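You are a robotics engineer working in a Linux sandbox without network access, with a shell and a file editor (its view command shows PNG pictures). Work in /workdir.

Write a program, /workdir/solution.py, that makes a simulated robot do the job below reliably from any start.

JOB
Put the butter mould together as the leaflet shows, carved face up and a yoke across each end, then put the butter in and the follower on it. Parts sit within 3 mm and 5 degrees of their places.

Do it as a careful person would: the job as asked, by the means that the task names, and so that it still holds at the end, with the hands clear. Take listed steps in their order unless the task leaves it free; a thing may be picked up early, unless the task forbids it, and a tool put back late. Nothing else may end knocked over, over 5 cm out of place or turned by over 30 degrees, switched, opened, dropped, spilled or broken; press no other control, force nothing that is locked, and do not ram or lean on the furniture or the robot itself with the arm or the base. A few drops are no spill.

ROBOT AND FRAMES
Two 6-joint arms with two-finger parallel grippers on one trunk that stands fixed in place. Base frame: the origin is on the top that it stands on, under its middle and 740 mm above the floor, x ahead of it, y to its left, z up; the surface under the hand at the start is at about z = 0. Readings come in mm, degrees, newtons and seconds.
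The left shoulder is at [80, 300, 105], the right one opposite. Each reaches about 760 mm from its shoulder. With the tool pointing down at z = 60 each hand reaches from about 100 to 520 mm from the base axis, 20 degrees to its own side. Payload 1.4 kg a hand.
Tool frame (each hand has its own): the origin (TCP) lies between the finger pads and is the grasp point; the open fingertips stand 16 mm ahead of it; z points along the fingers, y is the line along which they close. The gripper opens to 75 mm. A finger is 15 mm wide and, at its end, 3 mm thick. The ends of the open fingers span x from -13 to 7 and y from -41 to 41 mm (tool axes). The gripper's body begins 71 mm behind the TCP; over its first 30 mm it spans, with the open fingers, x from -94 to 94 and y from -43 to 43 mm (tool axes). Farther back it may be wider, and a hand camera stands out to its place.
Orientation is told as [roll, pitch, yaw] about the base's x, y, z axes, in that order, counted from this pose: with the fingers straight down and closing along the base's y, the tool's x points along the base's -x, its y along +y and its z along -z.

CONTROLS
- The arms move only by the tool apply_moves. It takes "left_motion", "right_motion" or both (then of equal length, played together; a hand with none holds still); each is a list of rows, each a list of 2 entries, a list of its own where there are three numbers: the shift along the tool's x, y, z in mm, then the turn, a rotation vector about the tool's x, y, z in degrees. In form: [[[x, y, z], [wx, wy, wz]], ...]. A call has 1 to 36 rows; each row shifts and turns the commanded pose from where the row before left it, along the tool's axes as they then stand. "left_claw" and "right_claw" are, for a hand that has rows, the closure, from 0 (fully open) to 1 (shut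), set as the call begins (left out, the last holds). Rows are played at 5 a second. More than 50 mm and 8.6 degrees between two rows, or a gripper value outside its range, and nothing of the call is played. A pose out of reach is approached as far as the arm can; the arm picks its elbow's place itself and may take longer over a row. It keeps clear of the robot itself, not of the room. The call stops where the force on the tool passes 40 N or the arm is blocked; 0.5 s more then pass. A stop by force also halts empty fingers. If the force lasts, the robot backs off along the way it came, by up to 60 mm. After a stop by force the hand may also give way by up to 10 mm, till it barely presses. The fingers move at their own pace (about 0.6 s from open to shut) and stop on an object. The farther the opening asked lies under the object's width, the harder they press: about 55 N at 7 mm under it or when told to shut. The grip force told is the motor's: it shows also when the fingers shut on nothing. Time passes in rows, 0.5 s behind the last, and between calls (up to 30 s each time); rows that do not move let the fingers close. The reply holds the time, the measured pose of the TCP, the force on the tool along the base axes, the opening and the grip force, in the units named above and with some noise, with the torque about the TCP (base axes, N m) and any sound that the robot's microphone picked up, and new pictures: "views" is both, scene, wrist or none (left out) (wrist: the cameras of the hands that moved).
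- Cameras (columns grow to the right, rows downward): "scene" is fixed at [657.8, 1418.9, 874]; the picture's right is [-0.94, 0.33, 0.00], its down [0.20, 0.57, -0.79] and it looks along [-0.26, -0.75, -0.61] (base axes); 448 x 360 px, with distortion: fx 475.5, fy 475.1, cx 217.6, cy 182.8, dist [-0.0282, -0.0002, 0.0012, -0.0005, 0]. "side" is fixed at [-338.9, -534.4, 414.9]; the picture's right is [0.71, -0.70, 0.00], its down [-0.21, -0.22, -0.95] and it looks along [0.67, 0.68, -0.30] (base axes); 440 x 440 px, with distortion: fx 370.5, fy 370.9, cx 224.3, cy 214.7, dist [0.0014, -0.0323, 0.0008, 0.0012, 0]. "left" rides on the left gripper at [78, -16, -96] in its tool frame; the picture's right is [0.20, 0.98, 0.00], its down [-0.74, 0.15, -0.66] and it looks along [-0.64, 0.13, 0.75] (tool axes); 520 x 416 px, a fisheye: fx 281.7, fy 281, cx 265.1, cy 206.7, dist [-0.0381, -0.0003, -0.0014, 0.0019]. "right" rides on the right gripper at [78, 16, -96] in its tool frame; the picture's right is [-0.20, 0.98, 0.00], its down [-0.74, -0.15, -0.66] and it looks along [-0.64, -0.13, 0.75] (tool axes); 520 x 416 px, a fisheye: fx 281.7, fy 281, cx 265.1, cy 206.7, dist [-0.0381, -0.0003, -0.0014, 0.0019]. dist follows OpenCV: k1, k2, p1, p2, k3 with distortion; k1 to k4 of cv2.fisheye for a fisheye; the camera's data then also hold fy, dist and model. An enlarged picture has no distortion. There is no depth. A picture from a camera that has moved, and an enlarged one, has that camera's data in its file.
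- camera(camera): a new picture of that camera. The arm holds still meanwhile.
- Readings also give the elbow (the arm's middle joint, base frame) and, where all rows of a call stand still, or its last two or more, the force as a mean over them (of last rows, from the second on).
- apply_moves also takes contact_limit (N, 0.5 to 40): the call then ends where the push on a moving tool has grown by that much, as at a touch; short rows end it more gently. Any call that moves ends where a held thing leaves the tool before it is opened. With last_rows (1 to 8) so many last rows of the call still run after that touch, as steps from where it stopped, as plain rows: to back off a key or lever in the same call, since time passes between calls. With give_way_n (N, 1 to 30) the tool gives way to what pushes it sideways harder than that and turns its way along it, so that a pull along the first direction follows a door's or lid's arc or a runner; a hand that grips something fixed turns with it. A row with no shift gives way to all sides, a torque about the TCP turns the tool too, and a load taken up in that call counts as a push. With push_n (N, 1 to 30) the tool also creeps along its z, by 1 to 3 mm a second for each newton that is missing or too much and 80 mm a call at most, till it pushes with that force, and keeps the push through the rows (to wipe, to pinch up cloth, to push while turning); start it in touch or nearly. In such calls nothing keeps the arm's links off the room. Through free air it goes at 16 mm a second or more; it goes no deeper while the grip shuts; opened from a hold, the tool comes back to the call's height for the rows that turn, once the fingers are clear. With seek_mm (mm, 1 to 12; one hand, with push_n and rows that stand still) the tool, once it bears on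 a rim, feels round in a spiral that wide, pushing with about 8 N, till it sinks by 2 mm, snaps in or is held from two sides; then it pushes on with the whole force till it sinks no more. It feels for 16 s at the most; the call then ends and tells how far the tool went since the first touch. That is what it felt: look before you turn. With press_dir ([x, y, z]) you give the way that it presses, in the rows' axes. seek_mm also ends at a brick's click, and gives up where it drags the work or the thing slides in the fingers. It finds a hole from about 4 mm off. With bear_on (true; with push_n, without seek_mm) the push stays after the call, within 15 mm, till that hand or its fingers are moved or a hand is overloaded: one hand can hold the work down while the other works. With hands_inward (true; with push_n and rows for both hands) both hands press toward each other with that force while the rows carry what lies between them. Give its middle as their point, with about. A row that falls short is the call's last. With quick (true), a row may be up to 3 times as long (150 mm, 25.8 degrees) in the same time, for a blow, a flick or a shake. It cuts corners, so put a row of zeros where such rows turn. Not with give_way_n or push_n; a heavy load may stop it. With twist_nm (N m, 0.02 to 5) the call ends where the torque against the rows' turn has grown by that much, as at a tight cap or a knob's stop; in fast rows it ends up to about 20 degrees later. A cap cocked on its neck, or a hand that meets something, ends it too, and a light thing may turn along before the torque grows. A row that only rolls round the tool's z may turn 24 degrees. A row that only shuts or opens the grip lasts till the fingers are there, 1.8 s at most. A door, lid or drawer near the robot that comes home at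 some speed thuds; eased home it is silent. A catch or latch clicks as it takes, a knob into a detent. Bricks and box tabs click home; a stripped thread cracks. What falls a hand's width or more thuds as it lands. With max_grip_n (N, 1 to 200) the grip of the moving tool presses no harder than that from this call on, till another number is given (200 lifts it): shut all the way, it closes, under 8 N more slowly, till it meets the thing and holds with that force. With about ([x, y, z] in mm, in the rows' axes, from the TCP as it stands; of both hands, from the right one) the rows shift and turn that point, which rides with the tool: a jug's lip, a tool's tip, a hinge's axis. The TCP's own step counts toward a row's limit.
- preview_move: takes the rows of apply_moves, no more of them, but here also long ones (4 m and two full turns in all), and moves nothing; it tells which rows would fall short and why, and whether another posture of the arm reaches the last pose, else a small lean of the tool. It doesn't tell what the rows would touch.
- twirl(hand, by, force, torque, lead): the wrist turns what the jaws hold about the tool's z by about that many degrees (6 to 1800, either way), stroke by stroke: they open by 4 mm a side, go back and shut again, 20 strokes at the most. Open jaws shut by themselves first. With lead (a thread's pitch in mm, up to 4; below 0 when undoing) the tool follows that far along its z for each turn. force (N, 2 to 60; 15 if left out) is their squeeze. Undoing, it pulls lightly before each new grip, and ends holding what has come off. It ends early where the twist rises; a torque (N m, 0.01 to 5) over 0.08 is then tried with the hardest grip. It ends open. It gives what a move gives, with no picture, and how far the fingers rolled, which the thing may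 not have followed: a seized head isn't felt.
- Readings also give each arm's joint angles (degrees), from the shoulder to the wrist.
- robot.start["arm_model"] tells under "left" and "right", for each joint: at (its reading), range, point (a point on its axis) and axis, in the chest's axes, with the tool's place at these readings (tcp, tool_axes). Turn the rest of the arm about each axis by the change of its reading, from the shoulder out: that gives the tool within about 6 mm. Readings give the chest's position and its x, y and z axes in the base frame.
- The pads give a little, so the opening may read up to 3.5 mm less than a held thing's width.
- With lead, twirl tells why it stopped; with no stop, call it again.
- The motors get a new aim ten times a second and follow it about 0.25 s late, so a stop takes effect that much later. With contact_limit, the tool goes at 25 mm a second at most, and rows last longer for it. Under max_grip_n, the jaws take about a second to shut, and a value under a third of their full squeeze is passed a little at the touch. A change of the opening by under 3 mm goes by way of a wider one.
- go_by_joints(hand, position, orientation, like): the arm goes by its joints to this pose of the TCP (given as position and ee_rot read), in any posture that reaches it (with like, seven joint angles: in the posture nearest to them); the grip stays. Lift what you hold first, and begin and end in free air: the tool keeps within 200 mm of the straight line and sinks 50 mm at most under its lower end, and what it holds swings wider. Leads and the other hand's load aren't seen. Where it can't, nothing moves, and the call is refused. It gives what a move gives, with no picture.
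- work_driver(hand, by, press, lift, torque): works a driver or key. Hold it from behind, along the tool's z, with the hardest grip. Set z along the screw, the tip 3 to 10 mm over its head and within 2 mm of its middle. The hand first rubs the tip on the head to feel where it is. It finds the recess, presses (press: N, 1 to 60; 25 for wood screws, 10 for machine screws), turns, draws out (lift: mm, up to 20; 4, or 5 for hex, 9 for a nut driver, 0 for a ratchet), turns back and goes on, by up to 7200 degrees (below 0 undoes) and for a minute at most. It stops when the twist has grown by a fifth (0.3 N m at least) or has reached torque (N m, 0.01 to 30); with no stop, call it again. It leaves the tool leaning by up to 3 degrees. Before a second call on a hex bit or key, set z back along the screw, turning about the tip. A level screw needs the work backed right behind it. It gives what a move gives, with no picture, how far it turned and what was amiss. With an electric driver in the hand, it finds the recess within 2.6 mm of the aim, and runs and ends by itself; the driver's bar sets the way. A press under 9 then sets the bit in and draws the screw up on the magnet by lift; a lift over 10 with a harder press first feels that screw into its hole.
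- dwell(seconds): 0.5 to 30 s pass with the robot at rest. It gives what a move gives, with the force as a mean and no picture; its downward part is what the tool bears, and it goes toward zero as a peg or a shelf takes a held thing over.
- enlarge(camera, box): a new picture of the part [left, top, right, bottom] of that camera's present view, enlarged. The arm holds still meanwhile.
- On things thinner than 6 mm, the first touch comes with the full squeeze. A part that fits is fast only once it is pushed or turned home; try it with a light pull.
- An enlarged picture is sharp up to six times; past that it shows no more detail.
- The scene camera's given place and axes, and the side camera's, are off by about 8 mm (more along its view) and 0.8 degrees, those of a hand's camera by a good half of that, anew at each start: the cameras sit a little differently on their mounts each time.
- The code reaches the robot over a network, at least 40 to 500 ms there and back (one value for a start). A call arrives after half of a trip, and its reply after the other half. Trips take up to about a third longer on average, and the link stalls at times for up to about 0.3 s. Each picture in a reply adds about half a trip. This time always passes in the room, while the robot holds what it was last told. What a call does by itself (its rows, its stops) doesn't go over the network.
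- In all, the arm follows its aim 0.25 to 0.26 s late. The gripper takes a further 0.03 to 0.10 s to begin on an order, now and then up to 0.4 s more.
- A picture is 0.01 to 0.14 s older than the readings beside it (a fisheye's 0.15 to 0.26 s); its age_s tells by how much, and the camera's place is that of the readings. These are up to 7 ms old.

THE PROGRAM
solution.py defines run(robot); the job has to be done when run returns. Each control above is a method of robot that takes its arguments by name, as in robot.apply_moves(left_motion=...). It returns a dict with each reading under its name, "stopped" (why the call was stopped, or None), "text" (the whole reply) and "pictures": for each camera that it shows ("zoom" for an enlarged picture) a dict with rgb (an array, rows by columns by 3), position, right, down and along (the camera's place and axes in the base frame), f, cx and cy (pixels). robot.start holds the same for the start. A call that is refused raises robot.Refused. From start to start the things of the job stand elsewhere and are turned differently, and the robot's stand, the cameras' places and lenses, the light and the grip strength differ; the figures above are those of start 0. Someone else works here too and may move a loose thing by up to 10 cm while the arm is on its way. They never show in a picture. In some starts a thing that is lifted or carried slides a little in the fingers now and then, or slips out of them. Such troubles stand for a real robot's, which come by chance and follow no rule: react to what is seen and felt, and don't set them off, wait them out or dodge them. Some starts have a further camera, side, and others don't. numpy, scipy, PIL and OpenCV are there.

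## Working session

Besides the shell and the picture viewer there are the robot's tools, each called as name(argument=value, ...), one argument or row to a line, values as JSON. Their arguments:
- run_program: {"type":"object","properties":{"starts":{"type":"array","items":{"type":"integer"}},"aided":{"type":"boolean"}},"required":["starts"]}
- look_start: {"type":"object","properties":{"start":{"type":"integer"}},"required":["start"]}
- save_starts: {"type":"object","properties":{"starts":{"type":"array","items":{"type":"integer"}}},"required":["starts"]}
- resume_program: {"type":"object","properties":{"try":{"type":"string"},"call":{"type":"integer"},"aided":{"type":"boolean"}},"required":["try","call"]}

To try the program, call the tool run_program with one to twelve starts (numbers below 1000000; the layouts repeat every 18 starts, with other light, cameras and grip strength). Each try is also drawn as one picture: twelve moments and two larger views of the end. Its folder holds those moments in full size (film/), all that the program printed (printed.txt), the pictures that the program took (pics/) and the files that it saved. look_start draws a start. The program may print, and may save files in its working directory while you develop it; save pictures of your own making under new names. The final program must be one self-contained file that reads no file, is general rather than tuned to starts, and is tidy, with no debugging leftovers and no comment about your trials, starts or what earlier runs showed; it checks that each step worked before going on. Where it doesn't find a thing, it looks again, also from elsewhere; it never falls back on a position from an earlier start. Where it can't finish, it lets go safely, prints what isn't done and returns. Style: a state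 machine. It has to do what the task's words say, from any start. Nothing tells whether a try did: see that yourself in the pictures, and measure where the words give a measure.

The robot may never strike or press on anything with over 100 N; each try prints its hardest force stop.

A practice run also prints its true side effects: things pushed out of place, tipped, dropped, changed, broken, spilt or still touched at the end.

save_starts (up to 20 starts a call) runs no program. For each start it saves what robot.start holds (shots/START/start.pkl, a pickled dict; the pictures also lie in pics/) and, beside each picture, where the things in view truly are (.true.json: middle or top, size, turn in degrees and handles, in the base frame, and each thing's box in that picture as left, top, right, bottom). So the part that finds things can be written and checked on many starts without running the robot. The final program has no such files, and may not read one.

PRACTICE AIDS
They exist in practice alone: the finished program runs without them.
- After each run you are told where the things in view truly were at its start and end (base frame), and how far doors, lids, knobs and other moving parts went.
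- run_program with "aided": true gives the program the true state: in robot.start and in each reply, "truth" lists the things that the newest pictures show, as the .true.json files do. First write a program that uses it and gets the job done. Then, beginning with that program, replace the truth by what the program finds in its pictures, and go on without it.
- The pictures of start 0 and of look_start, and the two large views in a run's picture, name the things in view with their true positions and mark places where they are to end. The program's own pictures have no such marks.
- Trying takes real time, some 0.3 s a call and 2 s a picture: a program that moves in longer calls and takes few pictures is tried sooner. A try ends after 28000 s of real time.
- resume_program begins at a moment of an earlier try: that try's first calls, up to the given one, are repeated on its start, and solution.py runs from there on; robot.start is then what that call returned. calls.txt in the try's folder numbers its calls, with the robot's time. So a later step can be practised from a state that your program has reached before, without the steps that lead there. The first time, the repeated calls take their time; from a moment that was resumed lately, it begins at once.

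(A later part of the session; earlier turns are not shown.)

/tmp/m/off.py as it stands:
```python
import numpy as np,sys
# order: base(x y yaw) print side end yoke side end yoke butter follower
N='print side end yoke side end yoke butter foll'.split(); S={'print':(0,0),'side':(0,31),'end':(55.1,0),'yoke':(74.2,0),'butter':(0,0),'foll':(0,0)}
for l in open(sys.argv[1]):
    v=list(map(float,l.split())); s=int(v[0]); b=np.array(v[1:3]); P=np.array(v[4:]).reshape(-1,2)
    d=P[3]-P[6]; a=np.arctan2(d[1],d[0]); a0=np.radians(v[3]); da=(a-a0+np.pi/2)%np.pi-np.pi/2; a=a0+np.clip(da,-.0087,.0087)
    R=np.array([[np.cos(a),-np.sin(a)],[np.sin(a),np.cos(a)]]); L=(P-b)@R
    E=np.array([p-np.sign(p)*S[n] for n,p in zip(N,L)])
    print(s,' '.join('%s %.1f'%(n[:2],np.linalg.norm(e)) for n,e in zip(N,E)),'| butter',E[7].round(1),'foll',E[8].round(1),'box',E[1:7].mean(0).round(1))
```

run_program(
  starts=[599,601,603,605,607,609,610,611,612,613,614,615],
)

```text
start 599: the program ran to its end; ended at 881 s after 1305 calls; force stops 0; side effects: none; picture: runs/028_start599/film.png
truly, at the start (base frame, mm): mould base middle [339.0, -177.0, 11.0], turned -92.0 degrees; carved print block middle [221.0, 171.0, 10.0], turned 37.0 degrees; side board middle [406.0, 107.0, 42.0], turned -85.0 degrees; end board middle [163.0, -275.0, 44.0], turned -123.0 degrees; dark yoke middle [521.0, -405.0, 16.0], turned -50.0 degrees; side board middle [343.0, 101.0, 42.0], turned 95.0 degrees; end board middle [195.0, -225.0, 44.0], turned -123.0 degrees; dark yoke middle [470.0, -105.0, 16.0], turned -24.0 degrees; block of cold butter middle [146.0, -493.0, 28.0], turned 105.0 degrees; follower with a knob middle [158.0, -28.0, 21.0], turned 145.0 degrees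; side board holder middle [375.0, 104.0, 11.0], turned -85.0 degrees; end board holder middle [179.0, -250.0, 11.0], turned -123.0 degrees; marble slab middle [196.0, -524.0, 5.0], turned -116.0 degrees; leaflet middle [672.0, -37.0, 133.0], turned -96.0 degrees
truly, at the end (base frame, mm): mould base middle [340.0, -167.0, 11.0], turned -92.0 degrees; carved print block middle [340.0, -167.0, 25.0], turned 88.0 degrees; side board middle [371.0, -168.0, 45.0], turned -92.0 degrees; end board middle [342.0, -111.0, 58.0], turned -92.0 degrees; dark yoke middle [342.0, -92.0, 72.0], turned -92.0 degrees; side board middle [308.0, -165.0, 45.0], turned 88.0 degrees; end board middle [337.0, -221.0, 58.0], turned -92.0 degrees; dark yoke middle [336.0, -240.0, 72.0], turned -92.0 degrees; block of cold butter middle [341.0, -165.0, 52.0], turned -92.0 degrees; follower with a knob middle [338.0, -165.0, 91.0], turned 88.0 degrees; marble slab middle [196.0, -524.0, 5.0], turned -116.0 degrees; end board holder middle [183.0, -246.0, 11.0], turned -123.0 degrees
choose: there is no way to take the end board to its place
choose: there is no way to take the end board to its place
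choose: there is no way to take the end board to its place
choose: there is no way to take the end board to its place
choose: there is no way to take the end board to its place
choose: there is no way to take the end board to its place
choose: there is no way to take the end board to its place
choose: there is no way to take the end board to its place
choose: there is no way to take the end board to its place
The mould is together, with the butter and the follower in it.
real 1770 s cpu 232 s calls 1306 pics 94

start 601: the program ran to its end; ended at 576 s after 383 calls; force stops 0; side effects: none; picture: runs/028_start601/film.png
truly, at the start (base frame, mm): mould base middle [303.0, 178.0, 11.0], turned 164.0 degrees; carved print block middle [266.0, 432.0, 10.0], turned 140.0 degrees; side board middle [482.0, 452.0, 42.0], turned -69.0 degrees; end board middle [378.0, -73.0, 44.0], turned -70.0 degrees; dark yoke middle [462.0, -8.0, 16.0], turned 22.0 degrees; side board middle [422.0, 428.0, 42.0], turned 111.0 degrees; end board middle [357.0, -16.0, 44.0], turned -70.0 degrees; dark yoke middle [459.0, 147.0, 16.0], turned 5.0 degrees; block of cold butter middle [268.0, -186.0, 27.0], turned -66.0 degrees; follower with a knob middle [83.0, 431.0, 21.0], turned -180.0 degrees; side board holder middle [452.0, 440.0, 11.0], turned -69.0 degrees; marble slab middle [214.0, -232.0, 5.0], turned -89.0 degrees; end board holder middle [367.0, -44.0, 11.0], turned -70.0 degrees; leaflet middle [668.0, 106.0, 133.0], turned -100.0 degrees; chives jar middle [733.0, -385.0, 55.0], turned -102.0 degrees; dairy salt jar middle [745.0, -485.0, 55.0], turned -82.0 degrees
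truly, at the end (base frame, mm): mould base middle [301.0, 179.0, 11.0], turned 164.0 degrees; carved print block middle [301.0, 179.0, 25.0], turned 164.0 degrees; side board middle [292.0, 149.0, 45.0], turned 164.0 degrees; end board middle [248.0, 194.0, 58.0], turned -16.0 degrees; dark yoke middle [229.0, 199.0, 72.0], turned -16.0 degrees; side board middle [309.0, 209.0, 45.0], turned -16.0 degrees; end board middle [354.0, 164.0, 58.0], turned 164.0 degrees; dark yoke middle [372.0, 159.0, 72.0], turned -16.0 degrees; follower with a knob middle [302.0, 180.0, 91.0], turned -16.0 degrees; side board holder middle [452.0, 440.0, 11.0], turned -69.0 degrees; marble slab middle [214.0, -232.0, 5.0], turned -89.0 degrees
The mould is together, with the butter and the follower in it.
real 1007 s cpu 81 s calls 384 pics 79

start 603: the program ran to its end; ended at 749 s after 373 calls; force stops 0; side effects: none; picture: runs/028_start603/film.png
truly, at the start (base frame, mm): mould base middle [341.0, -61.0, 11.0], turned 149.0 degrees; carved print block middle [119.0, -116.0, 10.0], turned 85.0 degrees; side board middle [449.0, 237.0, 42.0], turned -80.0 degrees; end board middle [237.0, -277.0, 44.0], turned -90.0 degrees; dark yoke middle [403.0, -303.0, 16.0], turned 64.0 degrees; side board middle [386.0, 226.0, 42.0], turned 100.0 degrees; end board middle [237.0, -217.0, 44.0], turned -90.0 degrees; dark yoke middle [334.0, -233.0, 16.0], turned -90.0 degrees; block of cold butter middle [238.0, -461.0, 24.0], turned -123.0 degrees; follower with a knob middle [53.0, 120.0, 21.0], turned -83.0 degrees; side board holder middle [418.0, 231.0, 11.0], turned -80.0 degrees; end board holder middle [237.0, -247.0, 11.0], turned -90.0 degrees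; marble slab middle [201.0, -396.0, 5.0], turned -77.0 degrees; leaflet middle [622.0, 73.0, 133.0], turned -83.0 degrees; chives jar middle [683.0, -585.0, 55.0], turned -102.0 degrees
truly, at the end (base frame, mm): mould base middle [340.0, -65.0, 11.0], turned 149.0 degrees; side board middle [356.0, -38.0, 45.0], turned -31.0 degrees; end board middle [293.0, -36.0, 58.0], turned -31.0 degrees; dark yoke middle [276.0, -26.0, 72.0], turned 149.0 degrees; side board middle [324.0, -91.0, 45.0], turned 149.0 degrees; end board middle [387.0, -93.0, 58.0], turned -31.0 degrees; dark yoke middle [404.0, -103.0, 72.0], turned -31.0 degrees; block of cold butter middle [340.0, -66.0, 52.0], turned -31.0 degrees; follower with a knob middle [341.0, -63.0, 91.0], turned -31.0 degrees; marble slab middle [201.0, -396.0, 5.0], turned -77.0 degrees; end board holder middle [237.0, -247.0, 11.0], turned -90.0 degrees
carry: the side board has slid in the hand
insert: the end board did not go in
The mould is together, with the butter and the follower in it.
real 1233 s cpu 108 s calls 374 pics 95

start 605: the program ran to its end; ended at 736 s after 448 calls; force stops 0; side effects: none; picture: runs/028_start605/film.png
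truly, at the start (base frame, mm): mould base middle [167.0, 42.0, 11.0], turned -73.0 degrees; carved print block middle [467.0, -105.0, 10.0], turned -78.0 degrees; side board middle [386.0, 190.0, 42.0], turned -75.0 degrees; end board middle [332.0, -221.0, 44.0], turned -118.0 degrees; dark yoke middle [399.0, -385.0, 16.0], turned 148.0 degrees; side board middle [324.0, 174.0, 42.0], turned 105.0 degrees; end board middle [360.0, -169.0, 44.0], turned -118.0 degrees; dark yoke middle [268.0, -277.0, 16.0], turned -170.0 degrees; block of cold butter middle [136.0, -465.0, 25.0], turned -152.0 degrees; follower with a knob middle [507.0, 255.0, 21.0], turned -69.0 degrees; end board holder middle [346.0, -195.0, 11.0], turned -118.0 degrees; side board holder middle [355.0, 182.0, 11.0], turned -75.0 degrees; marble slab middle [214.0, -406.0, 5.0], turned -81.0 degrees; leaflet middle [682.0, -151.0, 133.0], turned -86.0 degrees; chives jar middle [733.0, -585.0, 55.0], turned -102.0 degrees
truly, at the end (base frame, mm): mould base middle [166.0, 41.0, 11.0], turned -73.0 degrees; carved print block middle [166.0, 42.0, 25.0], turned 107.0 degrees; side board middle [195.0, 51.0, 45.0], turned -73.0 degrees; end board middle [150.0, 94.0, 58.0], turned -73.0 degrees; dark yoke middle [188.0, -29.0, 72.0], turned 107.0 degrees; side board middle [136.0, 33.0, 45.0], turned 107.0 degrees; end board middle [182.0, -11.0, 58.0], turned -73.0 degrees; dark yoke middle [145.0, 113.0, 72.0], turned -73.0 degrees; block of cold butter middle [167.0, 42.0, 52.0], turned 107.0 degrees; follower with a knob middle [165.0, 43.0, 91.0], turned -72.0 degrees; marble slab middle [214.0, -406.0, 5.0], turned -81.0 degrees
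carry: the right arm was stopped: stopped in row 2 (right hand): the held thing left the tool; the commanded pose is now the measured one
carry: the side board has slid in the hand
insert: the side board did not go in
The mould is together, with the butter and the follower in it.
real 1213 s cpu 103 s calls 449 pics 91

start 607: the program ran to its end; ended at 746 s after 478 calls; force stops 0; side effects: none; picture: runs/028_start607/film.png
truly, at the start (base frame, mm): mould base middle [267.0, 140.0, 11.0], turned -163.0 degrees; carved print block middle [70.0, 527.0, 10.0], turned 78.0 degrees; side board middle [473.0, 413.0, 42.0], turned -112.0 degrees; end board middle [246.0, -76.0, 44.0], turned -82.0 degrees; dark yoke middle [499.0, -113.0, 16.0], turned -59.0 degrees; side board middle [414.0, 437.0, 42.0], turned 68.0 degrees; end board middle [238.0, -16.0, 44.0], turned -82.0 degrees; dark yoke middle [489.0, 61.0, 16.0], turned -147.0 degrees; block of cold butter middle [452.0, -219.0, 18.0], turned -70.0 degrees; follower with a knob middle [168.0, 410.0, 21.0], turned -80.0 degrees; marble slab middle [315.0, -195.0, 5.0], turned -90.0 degrees; side board holder middle [444.0, 425.0, 11.0], turned -112.0 degrees; leaflet middle [671.0, 168.0, 133.0], turned -87.0 degrees; end board holder middle [242.0, -46.0, 11.0], turned -82.0 degrees; chives jar middle [733.0, -385.0, 55.0], turned -102.0 degrees; dairy salt jar middle [745.0, -485.0, 55.0], turned -82.0 degrees
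truly, at the end (base frame, mm): mould base middle [266.0, 142.0, 11.0], turned -162.0 degrees; carved print block middle [266.0, 142.0, 25.0], turned 18.0 degrees; side board middle [277.0, 112.0, 45.0], turned -162.0 degrees; end board middle [320.0, 159.0, 58.0], turned -162.0 degrees; dark yoke middle [197.0, 119.0, 72.0], turned 18.0 degrees; side board middle [257.0, 171.0, 45.0], turned 18.0 degrees; end board middle [214.0, 125.0, 58.0], turned -162.0 degrees; dark yoke middle [337.0, 164.0, 72.0], turned -162.0 degrees; block of cold butter middle [265.0, 141.0, 52.0], turned 17.0 degrees; follower with a knob middle [268.0, 141.0, 91.0], turned 18.0 degrees; side board holder middle [443.0, 426.0, 11.0], turned -113.0 degrees
choose: there is no way to take the butter to its place
choose: there is no way to take the butter to its place
choose: there is no way to take the butter to its place
choose: there is no way to take the butter to its place
choose: there is no way to take the butter to its place
choose: there is no way to take the butter to its place
The mould is together, with the butter and the follower in it.
real 1263 s cpu 138 s calls 479 pics 83

start 609: the program ran to its end; ended at 867 s after 348 calls; force stops 0; side effects: none; picture: runs/028_start609/film.png
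truly, at the start (base frame, mm): mould base middle [342.0, -37.0, 11.0], turned -92.0 degrees; carved print block middle [474.0, 70.0, 10.0], turned -97.0 degrees; side board middle [403.0, 240.0, 42.0], turned -87.0 degrees; end board middle [257.0, -261.0, 44.0], turned -107.0 degrees; dark yoke middle [427.0, -229.0, 16.0], turned 67.0 degrees; side board middle [339.0, 237.0, 42.0], turned 93.0 degrees; end board middle [275.0, -203.0, 44.0], turned -107.0 degrees; dark yoke middle [219.0, -77.0, 16.0], turned 7.0 degrees; block of cold butter middle [175.0, -388.0, 24.0], turned 126.0 degrees; follower with a knob middle [141.0, 85.0, 21.0], turned 89.0 degrees; side board holder middle [371.0, 238.0, 11.0], turned -87.0 degrees; end board holder middle [266.0, -232.0, 11.0], turned -107.0 degrees; marble slab middle [258.0, -433.0, 5.0], turned -109.0 degrees; leaflet middle [673.0, 8.0, 133.0], turned -92.0 degrees; chives jar middle [733.0, -585.0, 55.0], turned -102.0 degrees
truly, at the end (base frame, mm): mould base middle [344.0, -31.0, 11.0], turned -92.0 degrees; carved print block middle [343.0, -30.0, 25.0], turned -92.0 degrees; side board middle [375.0, -32.0, 45.0], turned -92.0 degrees; end board middle [342.0, -86.0, 58.0], turned -92.0 degrees; dark yoke middle [346.0, 43.0, 72.0], turned 88.0 degrees; side board middle [313.0, -30.0, 45.0], turned 88.0 degrees; end board middle [345.0, 24.0, 58.0], turned -92.0 degrees; dark yoke middle [341.0, -105.0, 72.0], turned -92.0 degrees; block of cold butter middle [344.0, -31.0, 52.0], turned -92.0 degrees; follower with a knob middle [343.0, -31.0, 91.0], turned 88.0 degrees; marble slab middle [258.0, -433.0, 5.0], turned -109.0 degrees; end board holder middle [267.0, -230.0, 11.0], turned -107.0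 degrees; side board holder middle [372.0, 238.0, 11.0], turned -87.0 degrees
inspect: the print block does not sit in its place
carry: the right arm was stopped: stopped in row 11 (right hand): the held thing left the tool; the commanded pose is now the measured one
The mould is together, with the butter and the follower in it.
real 1383 s cpu 142 s calls 349 pics 99

start 610: the program ran to its end; ended at 604 s after 291 calls; force stops 0; side effects: none; picture: runs/028_start610/film.png
truly, at the start (base frame, mm): mould base middle [315.0, 50.0, 11.0], turned -90.0 degrees; carved print block middle [149.0, 86.0, 10.0], turned -124.0 degrees; side board middle [412.0, 297.0, 42.0], turned -87.0 degrees; end board middle [206.0, -110.0, 44.0], turned -82.0 degrees; dark yoke middle [438.0, -2.0, 16.0], turned -12.0 degrees; side board middle [348.0, 293.0, 42.0], turned 93.0 degrees; end board middle [197.0, -50.0, 44.0], turned -82.0 degrees; dark yoke middle [461.0, 169.0, 16.0], turned 98.0 degrees; block of cold butter middle [396.0, -290.0, 25.0], turned 136.0 degrees; follower with a knob middle [221.0, 459.0, 21.0], turned 35.0 degrees; side board holder middle [380.0, 295.0, 11.0], turned -87.0 degrees; marble slab middle [439.0, -249.0, 5.0], turned -116.0 degrees; end board holder middle [202.0, -80.0, 11.0], turned -82.0 degrees; leaflet middle [673.0, 59.0, 133.0], turned -99.0 degrees; chives jar middle [733.0, -485.0, 55.0], turned -102.0 degrees
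truly, at the end (base frame, mm): mould base middle [315.0, 56.0, 11.0], turned -90.0 degrees; carved print block middle [315.0, 57.0, 25.0], turned -90.0 degrees; side board middle [284.0, 56.0, 45.0], turned 90.0 degrees; end board middle [314.0, 1.0, 58.0], turned -90.0 degrees; dark yoke middle [315.0, -18.0, 72.0], turned -90.0 degrees; side board middle [346.0, 56.0, 45.0], turned -90.0 degrees; end board middle [314.0, 111.0, 58.0], turned -90.0 degrees; dark yoke middle [315.0, 130.0, 72.0], turned 90.0 degrees; block of cold butter middle [315.0, 56.0, 52.0], turned -90.0 degrees; follower with a knob middle [316.0, 57.0, 91.0], turned -90.0 degrees; side board holder middle [380.0, 295.0, 11.0], turned -86.0 degrees
The mould is together, with the butter and the follower in it.
real 1003 s cpu 79 s calls 292 pics 78

start 611: the program ran to its end; ended at 627 s after 319 calls; force stops 0; side effects: none; picture: runs/028_start611/film.png
truly, at the start (base frame, mm): mould base middle [324.0, 180.0, 11.0], turned -161.0 degrees; carved print block middle [165.0, 417.0, 10.0], turned 153.0 degrees; side board middle [400.0, 423.0, 42.0], turned -92.0 degrees; end board middle [263.0, -43.0, 44.0], turned -64.0 degrees; dark yoke middle [463.0, -134.0, 16.0], turned -8.0 degrees; side board middle [336.0, 425.0, 42.0], turned 88.0 degrees; end board middle [237.0, 11.0, 44.0], turned -64.0 degrees; dark yoke middle [389.0, 40.0, 16.0], turned 111.0 degrees; block of cold butter middle [147.0, -103.0, 18.0], turned -75.0 degrees; follower with a knob middle [220.0, 556.0, 21.0], turned 99.0 degrees; marble slab middle [315.0, -195.0, 5.0], turned -90.0 degrees; side board holder middle [368.0, 424.0, 11.0], turned -92.0 degrees; end board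 holder middle [250.0, -16.0, 11.0], turned -64.0 degrees; chives jar middle [733.0, -385.0, 55.0], turned -102.0 degrees; leaflet middle [647.0, 78.0, 133.0], turned -79.0 degrees
truly, at the end (base frame, mm): mould base middle [326.0, 182.0, 11.0], turned -161.0 degrees; carved print block middle [326.0, 182.0, 25.0], turned -161.0 degrees; side board middle [336.0, 152.0, 45.0], turned -161.0 degrees; end board middle [378.0, 200.0, 58.0], turned -160.0 degrees; dark yoke middle [256.0, 157.0, 72.0], turned 20.0 degrees; side board middle [315.0, 211.0, 45.0], turned 19.0 degrees; end board middle [274.0, 164.0, 58.0], turned -160.0 degrees; dark yoke middle [396.0, 206.0, 72.0], turned 19.0 degrees; block of cold butter middle [327.0, 183.0, 52.0], turned -160.0 degrees; follower with a knob middle [325.0, 182.0, 91.0], turned 20.0 degrees; side board holder middle [369.0, 424.0, 11.0], turned -92.0 degrees; marble slab middle [315.0, -195.0, 5.0], turned -90.0 degrees
carry: the left arm was stopped: stopped in row 16 (left hand): the held thing left the tool; the commanded pose is now the measured one
insert: the yoke is not in its seat yet
The mould is together, with the butter and the follower in it.
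real 1109 s cpu 93 s calls 320 pics 85

start 612: the program ran to its end; ended at 599 s after 299 calls; force stops 0; side effects: none; picture: runs/028_start612/film.png
truly, at the start (base frame, mm): mould base middle [360.0, 342.0, 11.0], turned 41.0 degrees; carved print block middle [60.0, 544.0, 10.0], turned -54.0 degrees; side board middle [429.0, 602.0, 42.0], turned -77.0 degrees; end board middle [195.0, 97.0, 44.0], turned -78.0 degrees; dark yoke middle [472.0, 84.0, 16.0], turned 28.0 degrees; side board middle [367.0, 588.0, 42.0], turned 103.0 degrees; end board middle [182.0, 156.0, 44.0], turned -78.0 degrees; dark yoke middle [371.0, 162.0, 16.0], turned 62.0 degrees; block of cold butter middle [154.0, -6.0, 18.0], turned -11.0 degrees; follower with a knob middle [350.0, 807.0, 21.0], turned 77.0 degrees; leaflet middle [670.0, 227.0, 133.0], turned -84.0 degrees; end board holder middle [189.0, 126.0, 11.0], turned -78.0 degrees; side board holder middle [398.0, 595.0, 11.0], turned -77.0 degrees; marble slab middle [315.0, 5.0, 5.0], turned -90.0 degrees; dairy salt jar middle [745.0, -285.0, 55.0], turned -82.0 degrees; chives jar middle [733.0, -185.0, 55.0], turned -102.0 degrees
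truly, at the end (base frame, mm): mould base middle [362.0, 342.0, 11.0], turned 41.0 degrees; carved print block middle [362.0, 342.0, 25.0], turned -139.0 degrees; side board middle [383.0, 319.0, 45.0], turned -139.0 degrees; end board middle [321.0, 306.0, 58.0], turned -139.0 degrees; dark yoke middle [417.0, 391.0, 72.0], turned 41.0 degrees; side board middle [342.0, 365.0, 45.0], turned 41.0 degrees; end board middle [404.0, 379.0, 58.0], turned -139.0 degrees; dark yoke middle [307.0, 293.0, 72.0], turned 41.0 degrees; block of cold butter middle [363.0, 342.0, 52.0], turned 41.0 degrees; follower with a knob middle [362.0, 342.0, 91.0], turned 41.0 degrees; side board holder middle [403.0, 596.0, 11.0], turned -76.0 degrees
carry: the end board has slid in the hand
The mould is together, with the butter and the follower in it.
real 942 s cpu 70 s calls 300 pics 77

start 613: the program ran to its end; ended at 703 s after 342 calls; force stops 0; side effects: none; picture: runs/028_start613/film.png
truly, at the start (base frame, mm): mould base middle [401.0, 169.0, 11.0], turned -40.0 degrees; carved print block middle [250.0, 466.0, 10.0], turned 16.0 degrees; side board middle [486.0, 426.0, 42.0], turned -68.0 degrees; end board middle [291.0, -55.0, 44.0], turned -130.0 degrees; dark yoke middle [422.0, -204.0, 16.0], turned -157.0 degrees; side board middle [427.0, 402.0, 42.0], turned 112.0 degrees; end board middle [329.0, -9.0, 44.0], turned -130.0 degrees; dark yoke middle [445.0, -62.0, 16.0], turned 105.0 degrees; block of cold butter middle [143.0, -172.0, 18.0], turned 20.0 degrees; follower with a knob middle [187.0, 242.0, 21.0], turned 6.0 degrees; side board holder middle [456.0, 414.0, 11.0], turned -68.0 degrees; marble slab middle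 [315.0, -195.0, 5.0], turned -90.0 degrees; end board holder middle [310.0, -32.0, 11.0], turned -130.0 degrees; leaflet middle [688.0, 138.0, 133.0], turned -86.0 degrees; chives jar middle [733.0, -385.0, 55.0], turned -102.0 degrees; dairy salt jar middle [745.0, -485.0, 55.0], turned -82.0 degrees
truly, at the end (base frame, mm): mould base middle [401.0, 165.0, 11.0], turned -40.0 degrees; carved print block middle [401.0, 166.0, 25.0], turned -40.0 degrees; side board middle [381.0, 141.0, 45.0], turned 140.0 degrees; end board middle [443.0, 129.0, 58.0], turned -40.0 degrees; dark yoke middle [458.0, 118.0, 72.0], turned -40.0 degrees; side board middle [421.0, 189.0, 45.0], turned -40.0 degrees; end board middle [359.0, 200.0, 58.0], turned -40.0 degrees; dark yoke middle [344.0, 213.0, 72.0], turned 140.0 degrees; block of cold butter middle [401.0, 167.0, 52.0], turned -40.0 degrees; follower with a knob middle [400.0, 165.0, 91.0], turned 140.0 degrees; side board holder middle [457.0, 414.0, 11.0], turned -68.0 degrees
insert: the end board has missed a dado and pushes the side boards apart
The mould is together, with the butter and the follower in it.
real 1201 s cpu 89 s calls 343 pics 87

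start 614: the program ran to its end; ended at 713 s after 306 calls; force stops 0; side effects: none; picture: runs/028_start614/film.png
truly, at the start (base frame, mm): mould base middle [318.0, 41.0, 11.0], turned 107.0 degrees; carved print block middle [178.0, 243.0, 10.0], turned -14.0 degrees; side board middle [439.0, 311.0, 42.0], turned -65.0 degrees; end board middle [232.0, -195.0, 44.0], turned -102.0 degrees; dark yoke middle [354.0, -155.0, 16.0], turned 6.0 degrees; side board middle [381.0, 284.0, 42.0], turned 115.0 degrees; end board middle [244.0, -136.0, 44.0], turned -102.0 degrees; dark yoke middle [451.0, 133.0, 16.0], turned 178.0 degrees; block of cold butter middle [452.0, -158.0, 18.0], turned 10.0 degrees; follower with a knob middle [396.0, 496.0, 21.0], turned 11.0 degrees; side board holder middle [410.0, 297.0, 11.0], turned -65.0 degrees; marble slab middle [315.0, -295.0, 5.0], turned -90.0 degrees; end board holder middle [238.0, -166.0, 11.0], turned -102.0 degrees; leaflet middle [658.0, 10.0, 133.0], turned -87.0 degrees; chives jar middle [733.0, -485.0, 55.0], turned -102.0 degrees
truly, at the end (base frame, mm): mould base middle [316.0, 43.0, 11.0], turned 107.0 degrees; carved print block middle [316.0, 43.0, 25.0], turned -73.0 degrees; side board middle [346.0, 52.0, 45.0], turned -73.0 degrees; end board middle [331.0, -10.0, 58.0], turned -73.0 degrees; dark yoke middle [338.0, -29.0, 72.0], turned -73.0 degrees; side board middle [286.0, 33.0, 45.0], turned 107.0 degrees; end board middle [300.0, 95.0, 58.0], turned -73.0 degrees; dark yoke middle [295.0, 113.0, 72.0], turned -73.0 degrees; block of cold butter middle [315.0, 41.0, 52.0], turned 107.0 degrees; follower with a knob middle [316.0, 43.0, 91.0], turned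 -73.0 degrees; marble slab middle [315.0, -295.0, 5.0], turned -90.0 degrees; side board holder middle [410.0, 297.0, 11.0], turned -65.0 degrees
carry: the side board has slid in the hand
carry: the side board has slid in the hand
carry: the butter is not in the hand as it should be
The mould is together, with the butter and the follower in it.
real 1162 s cpu 83 s calls 307 pics 80

start 615: the program ran to its end; ended at 635 s after 306 calls; force stops 0; side effects: none; picture: runs/028_start615/film.png
truly, at the start (base frame, mm): mould base middle [181.0, 517.0, 11.0], turned 71.0 degrees; carved print block middle [418.0, 327.0, 10.0], turned -31.0 degrees; side board middle [412.0, 567.0, 42.0], turned -70.0 degrees; end board middle [378.0, 181.0, 44.0], turned -72.0 degrees; dark yoke middle [180.0, 221.0, 16.0], turned 165.0 degrees; side board middle [352.0, 545.0, 42.0], turned 110.0 degrees; end board middle [359.0, 238.0, 44.0], turned -72.0 degrees; dark yoke middle [403.0, 400.0, 16.0], turned 93.0 degrees; block of cold butter middle [393.0, -49.0, 23.0], turned 91.0 degrees; follower with a knob middle [450.0, 753.0, 21.0], turned -42.0 degrees; side board holder middle [382.0, 556.0, 11.0], turned -70.0 degrees; marble slab middle [414.0, 34.0, 5.0], turned -86.0 degrees; dairy salt jar middle [745.0, -285.0, 55.0], turned -82.0 degrees; chives jar middle [733.0, -185.0, 55.0], turned -102.0 degrees; end board holder middle [369.0, 209.0, 11.0], turned -72.0 degrees
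truly, at the end (base frame, mm): mould base middle [183.0, 521.0, 11.0], turned 71.0 degrees; carved print block middle [183.0, 521.0, 25.0], turned 71.0 degrees; side board middle [154.0, 532.0, 45.0], turned 71.0 degrees; end board middle [166.0, 469.0, 58.0], turned -109.0 degrees; dark yoke middle [208.0, 591.0, 72.0], turned 71.0 degrees; side board middle [213.0, 511.0, 45.0], turned -109.0 degrees; end board middle [202.0, 574.0, 58.0], turned -109.0 degrees; dark yoke middle [160.0, 452.0, 72.0], turned 71.0 degrees; block of cold butter middle [184.0, 523.0, 52.0], turned -109.0 degrees; follower with a knob middle [185.0, 522.0, 91.0], turned -109.0 degrees; side board holder middle [383.0, 556.0, 11.0], turned -71.0 degrees
carry: the butter has slid in the hand
inspect: the follower does not sit in its place
The mould is together, with the butter and the follower in it.
real 1047 s cpu 86 s calls 307 pics 86
```

```bash
cd /workdir; cat > /tmp/m/028.txt <<'E'
599 340 -167 -92 340 -167 371 -168 342 -111 342 -92 308 -165 337 -221 336 -240 341 -165 338 -165
601 301 179 164 301 179 292 149 248 194 229 199 309 209 354 164 372 159 301 179 302 180
603 340 -65 149 340 -65 356 -38 293 -36 276 -26 324 -91 387 -93 404 -103 340 -66 341 -63
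605 166 41 -73 166 42 195 51 150 94 188 -29 136 33 182 -11 145 113 167 42 165 43
607 266 142 -162 266 142 277 112 320 159 197 119 257 171 214 125 337 164 265 141 268 141
609 344 -31 -92 343 -30 375 -32 342 -86 346 43 313 -30 345 24 341 -105 344 -31 343 -31
610 315 56 -90 315 57 284 56 314 1 315 -18 346 56 314 111 315 130 315 56 316 57
611 326 182 -161 326 182 336 152 378 200 256 157 315 211 274 164 396 206 327 183 325 182
612 362 342 41 362 342 383 319 321 306 417 391 342 365 404 379 307 293 363 342 362 342
613 401 165 -40 401 166 381 141 443 129 458 118 421 189 359 200 344 213 401 167 400 165
614 316 43 107 316 43 346 52 331 -10 338 -29 286 33 300 95 295 113 315 41 316 43
615 183 521 71 183 521 154 532 166 469 208 591 213 511 202 574 160 452 184 523 185 522
E
python3 /tmp/m/off.py /tmp/m/028.txt; for s in 599 607; do echo == $s; grep -v "glide\|settle\|track\|grip (" runs/028_start$s/trace.txt | cut -c1-170 | awk '/no way/{c++} {a[NR]=$0} END{for(i=1;i<=NR;i++) if(a[i]~/no way/){if(!f)f=i; l=i}; for(i=f-8;i<=l+22;i++) print a[i]}' | grep -v "== RECOVER\|== SEARCH\|== CHOOSE"; done
```

```text
599 pr 0.0 si 0.3 en 1.0 yo 1.3 si 1.3 en 1.3 yo 1.5 bu 2.2 fo 2.8 | butter [-2.   0.9] foll [-1.9 -2.1] box [-0.8 -0.7]
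601 pr 0.0 si 0.7 en 0.2 yo 0.5 si 0.4 en 0.2 yo 0.5 bu 0.0 fo 1.4 | butter [0. 0.] foll [-0.7 -1.2] box [0.3 0.1]
603 pr 0.0 si 0.4 en 0.6 yo 0.9 si 0.6 en 0.5 yo 0.5 bu 1.0 fo 2.2 | butter [-0.5  0.9] foll [ 0.2 -2.2] box [ 0.3 -0.4]
605 pr 1.0 si 1.2 en 0.3 yo 1.1 si 1.0 en 0.7 yo 1.1 bu 1.4 fo 2.2 | butter [-0.7  1.2] foll [-2.2 -0.4] box [-0.8  0.2]
607 pr 0.0 si 1.6 en 1.5 yo 1.7 si 0.7 en 0.5 yo 0.8 bu 1.4 fo 2.2 | butter [1.3 0.6] foll [-1.6  1.6] box [-0.9  0.6]
609 pr 1.4 si 0.0 en 0.2 yo 0.5 si 0.0 en 0.9 yo 0.5 bu 0.0 fo 1.0 | butter [0. 0.] foll [ 0. -1.] box [ 0.  -0.3]
610 pr 1.0 si 0.0 en 1.0 yo 0.2 si 0.0 en 1.0 yo 0.2 bu 0.0 fo 1.4 | butter [0. 0.] foll [-1.  1.] box [ 0.  -0.3]
611 pr 0.0 si 0.8 en 0.2 yo 0.5 si 0.8 en 0.2 yo 0.5 bu 1.4 fo 1.0 | butter [-1.3 -0.6] foll [ 0.9 -0.3] box [0.3 0.3]
612 pr 0.0 si 0.5 en 0.6 yo 0.6 si 0.6 en 0.9 yo 0.6 bu 1.0 fo 0.0 | butter [ 0.7 -0.7] foll [0. 0.] box [ 0.4 -0.1]
613 pr 1.0 si 0.2 en 0.8 yo 0.5 si 0.2 en 0.4 yo 0.5 bu 2.0 fo 1.0 | butter [-1.3  1.5] foll [-0.8 -0.6] box [0. 0.]
614 pr 0.0 si 0.3 en 1.0 yo 1.1 si 1.1 en 0.7 yo 1.1 bu 2.2 fo 0.0 | butter [-1.6  1.5] foll [0. 0.] box [-0.6  0.2]
615 pr 0.0 si 0.9 en 1.0 yo 0.8 si 0.7 en 1.4 yo 1.7 bu 2.2 fo 2.2 | butter [ 2.2 -0.3] foll [ 1.6 -1.6] box [ 0.7 -0.6]
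== 599
[133 262s] == INSPECT end board
[135 268s] sits end board [-0.2  0.2  0.7  0.1  0.6 -0.2] m1.0 True
[146 268s] plan end board right x 0 lean 7 seat 0 cost 4.7 [ 164.7 -275.2    8. ]
[146 268s] == CALIBRATE end board
[146 268s] == APPROACH end board
[283 302s] !! Setback there is no way to take the end board to its place
[296 305s] plan end board right x 0 lean 0 seat 0 cost 8.0 [ 164.6 -275.4    8. ]
[296 305s] == CALIBRATE end board
[296 305s] == APPROACH end board
[391 334s] !! Setback there is no way to take the end board to its place
[401 337s] plan end board right x 0 lean 0 seat 0 cost 8.0 [ 164.6 -275.4    8. ]
[401 337s] == CALIBRATE end board
[401 337s] == APPROACH end board
[525 374s] !! Setback there is no way to take the end board to its place
[538 378s] plan end board right x 0 lean 0 seat 0 cost 7.8 [ 164.4 -275.3    8. ]
[538 378s] == CALIBRATE end board
[538 378s] == APPROACH end board
[663 416s] !! Setback there is no way to take the end board to its place
[676 420s] plan end board right x 0 lean 0 seat 0 cost 7.9 [ 164.3 -275.3    8. ]
[676 420s] == CALIBRATE end board
[676 420s] == APPROACH end board
[812 463s] !! Setback there is no way to take the end board to its place
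[892 494s] !! Setback there is no way to take the end board to its place
[957 523s] !! Setback there is no way to take the end board to its place
[1051 553s] !! Setback there is no way to take the end board to its place
[1130 583s] !! Setback there is no way to take the end board to its place
[1140 587s] plan end board right x 0 lean 7 seat 0 cost 5.0 [ 164.5 -275.2    8.1]
[1140 587s] == CALIBRATE end board
[1140 587s] == APPROACH end board
[1142 591s] == GRIP end board
[1146 599s] == CARRY end board
[1147 603s] == INSERT end board
[1165 629s]   SPLAY 0.5 q0.86 [-0.5 -0.1 -0.3 -0.1  0.1  0.3] q0.88 [-0.2 -0.7 -0.5 -0.5  0.   0.2]
[1170 636s]   HELDFIT end board m1.6 [-1.5  0.1 -0.4  0.3  0.1  0.2]
[1170 636s] == RELEASE end board
[1172 641s] == INSPECT end board
[1174 647s] sits end board [ 0.3  0.8  0.4  0.6  0.1 -0.5] m1.2 True
[1174 647s] plan yoke right x 0 lean 7 seat 1 cost 1.8 [ 472.9 -104.8   -0.2]
[1174 647s] == CALIBRATE yoke
[1174 647s] == APPROACH yoke
[1175 654s] == GRIP yoke
[1179 662s] == CARRY yoke
[1180 666s] == INSERT yoke
== 607
[200 419s] == CARRY yoke
[201 422s] == INSERT yoke
[217 448s]   HELDFIT yoke m2.1 [-1.6 -0.4 -0.9  0.2  0.4  0.2]
[217 448s] == RELEASE yoke
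[219 452s] == INSPECT yoke
[221 460s] sits yoke [ 0.5 -0.1 -0.  -1.  -0.3  0.4] m0.9 True
[229 476s] !! Setback there is no way to take the butter to its place
[262 500s] !! Setback there is no way to take the butter to its place
[305 526s] !! Setback there is no way to take the butter to its place
[313 543s] !! Setback there is no way to take the butter to its place
[336 563s] !! Setback there is no way to take the butter to its place
[375 587s] !! Setback there is no way to take the butter to its place
[378 591s] plan butter right x 0 lean 35 seat 0 cost 4.1 [ 455.4 -221.5    0.1]
[378 591s] == CALIBRATE butter
[378 591s] == APPROACH butter
[380 600s] == GRIP butter
[384 608s] == CARRY butter
[385 613s] == INSERT butter
[401 638s]   HELDFIT butter m4.1 [-2.5 -1.8  1.   0.2  2.1 -0. ]
[401 638s] == CENTRE butter
[403 641s] == RELEASE butter
[405 644s] == TAMP butter
[408 652s] == INSPECT butter
[410 658s] sits butter [ 1.4 -0.2 -1.5  0.3 -0.2 -1.1] m2.5 True
[412 658s] plan follower left x 0 lean 7 seat 0 cost 0.3 [166.3 412.5   0.2]
[412 658s] == CALIBRATE follower
[412 658s] == APPROACH follower
[416 667s] == GRIP follower
[417 670s]   found follower [157.5 359.8   0. ] -81 tilt 0
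```

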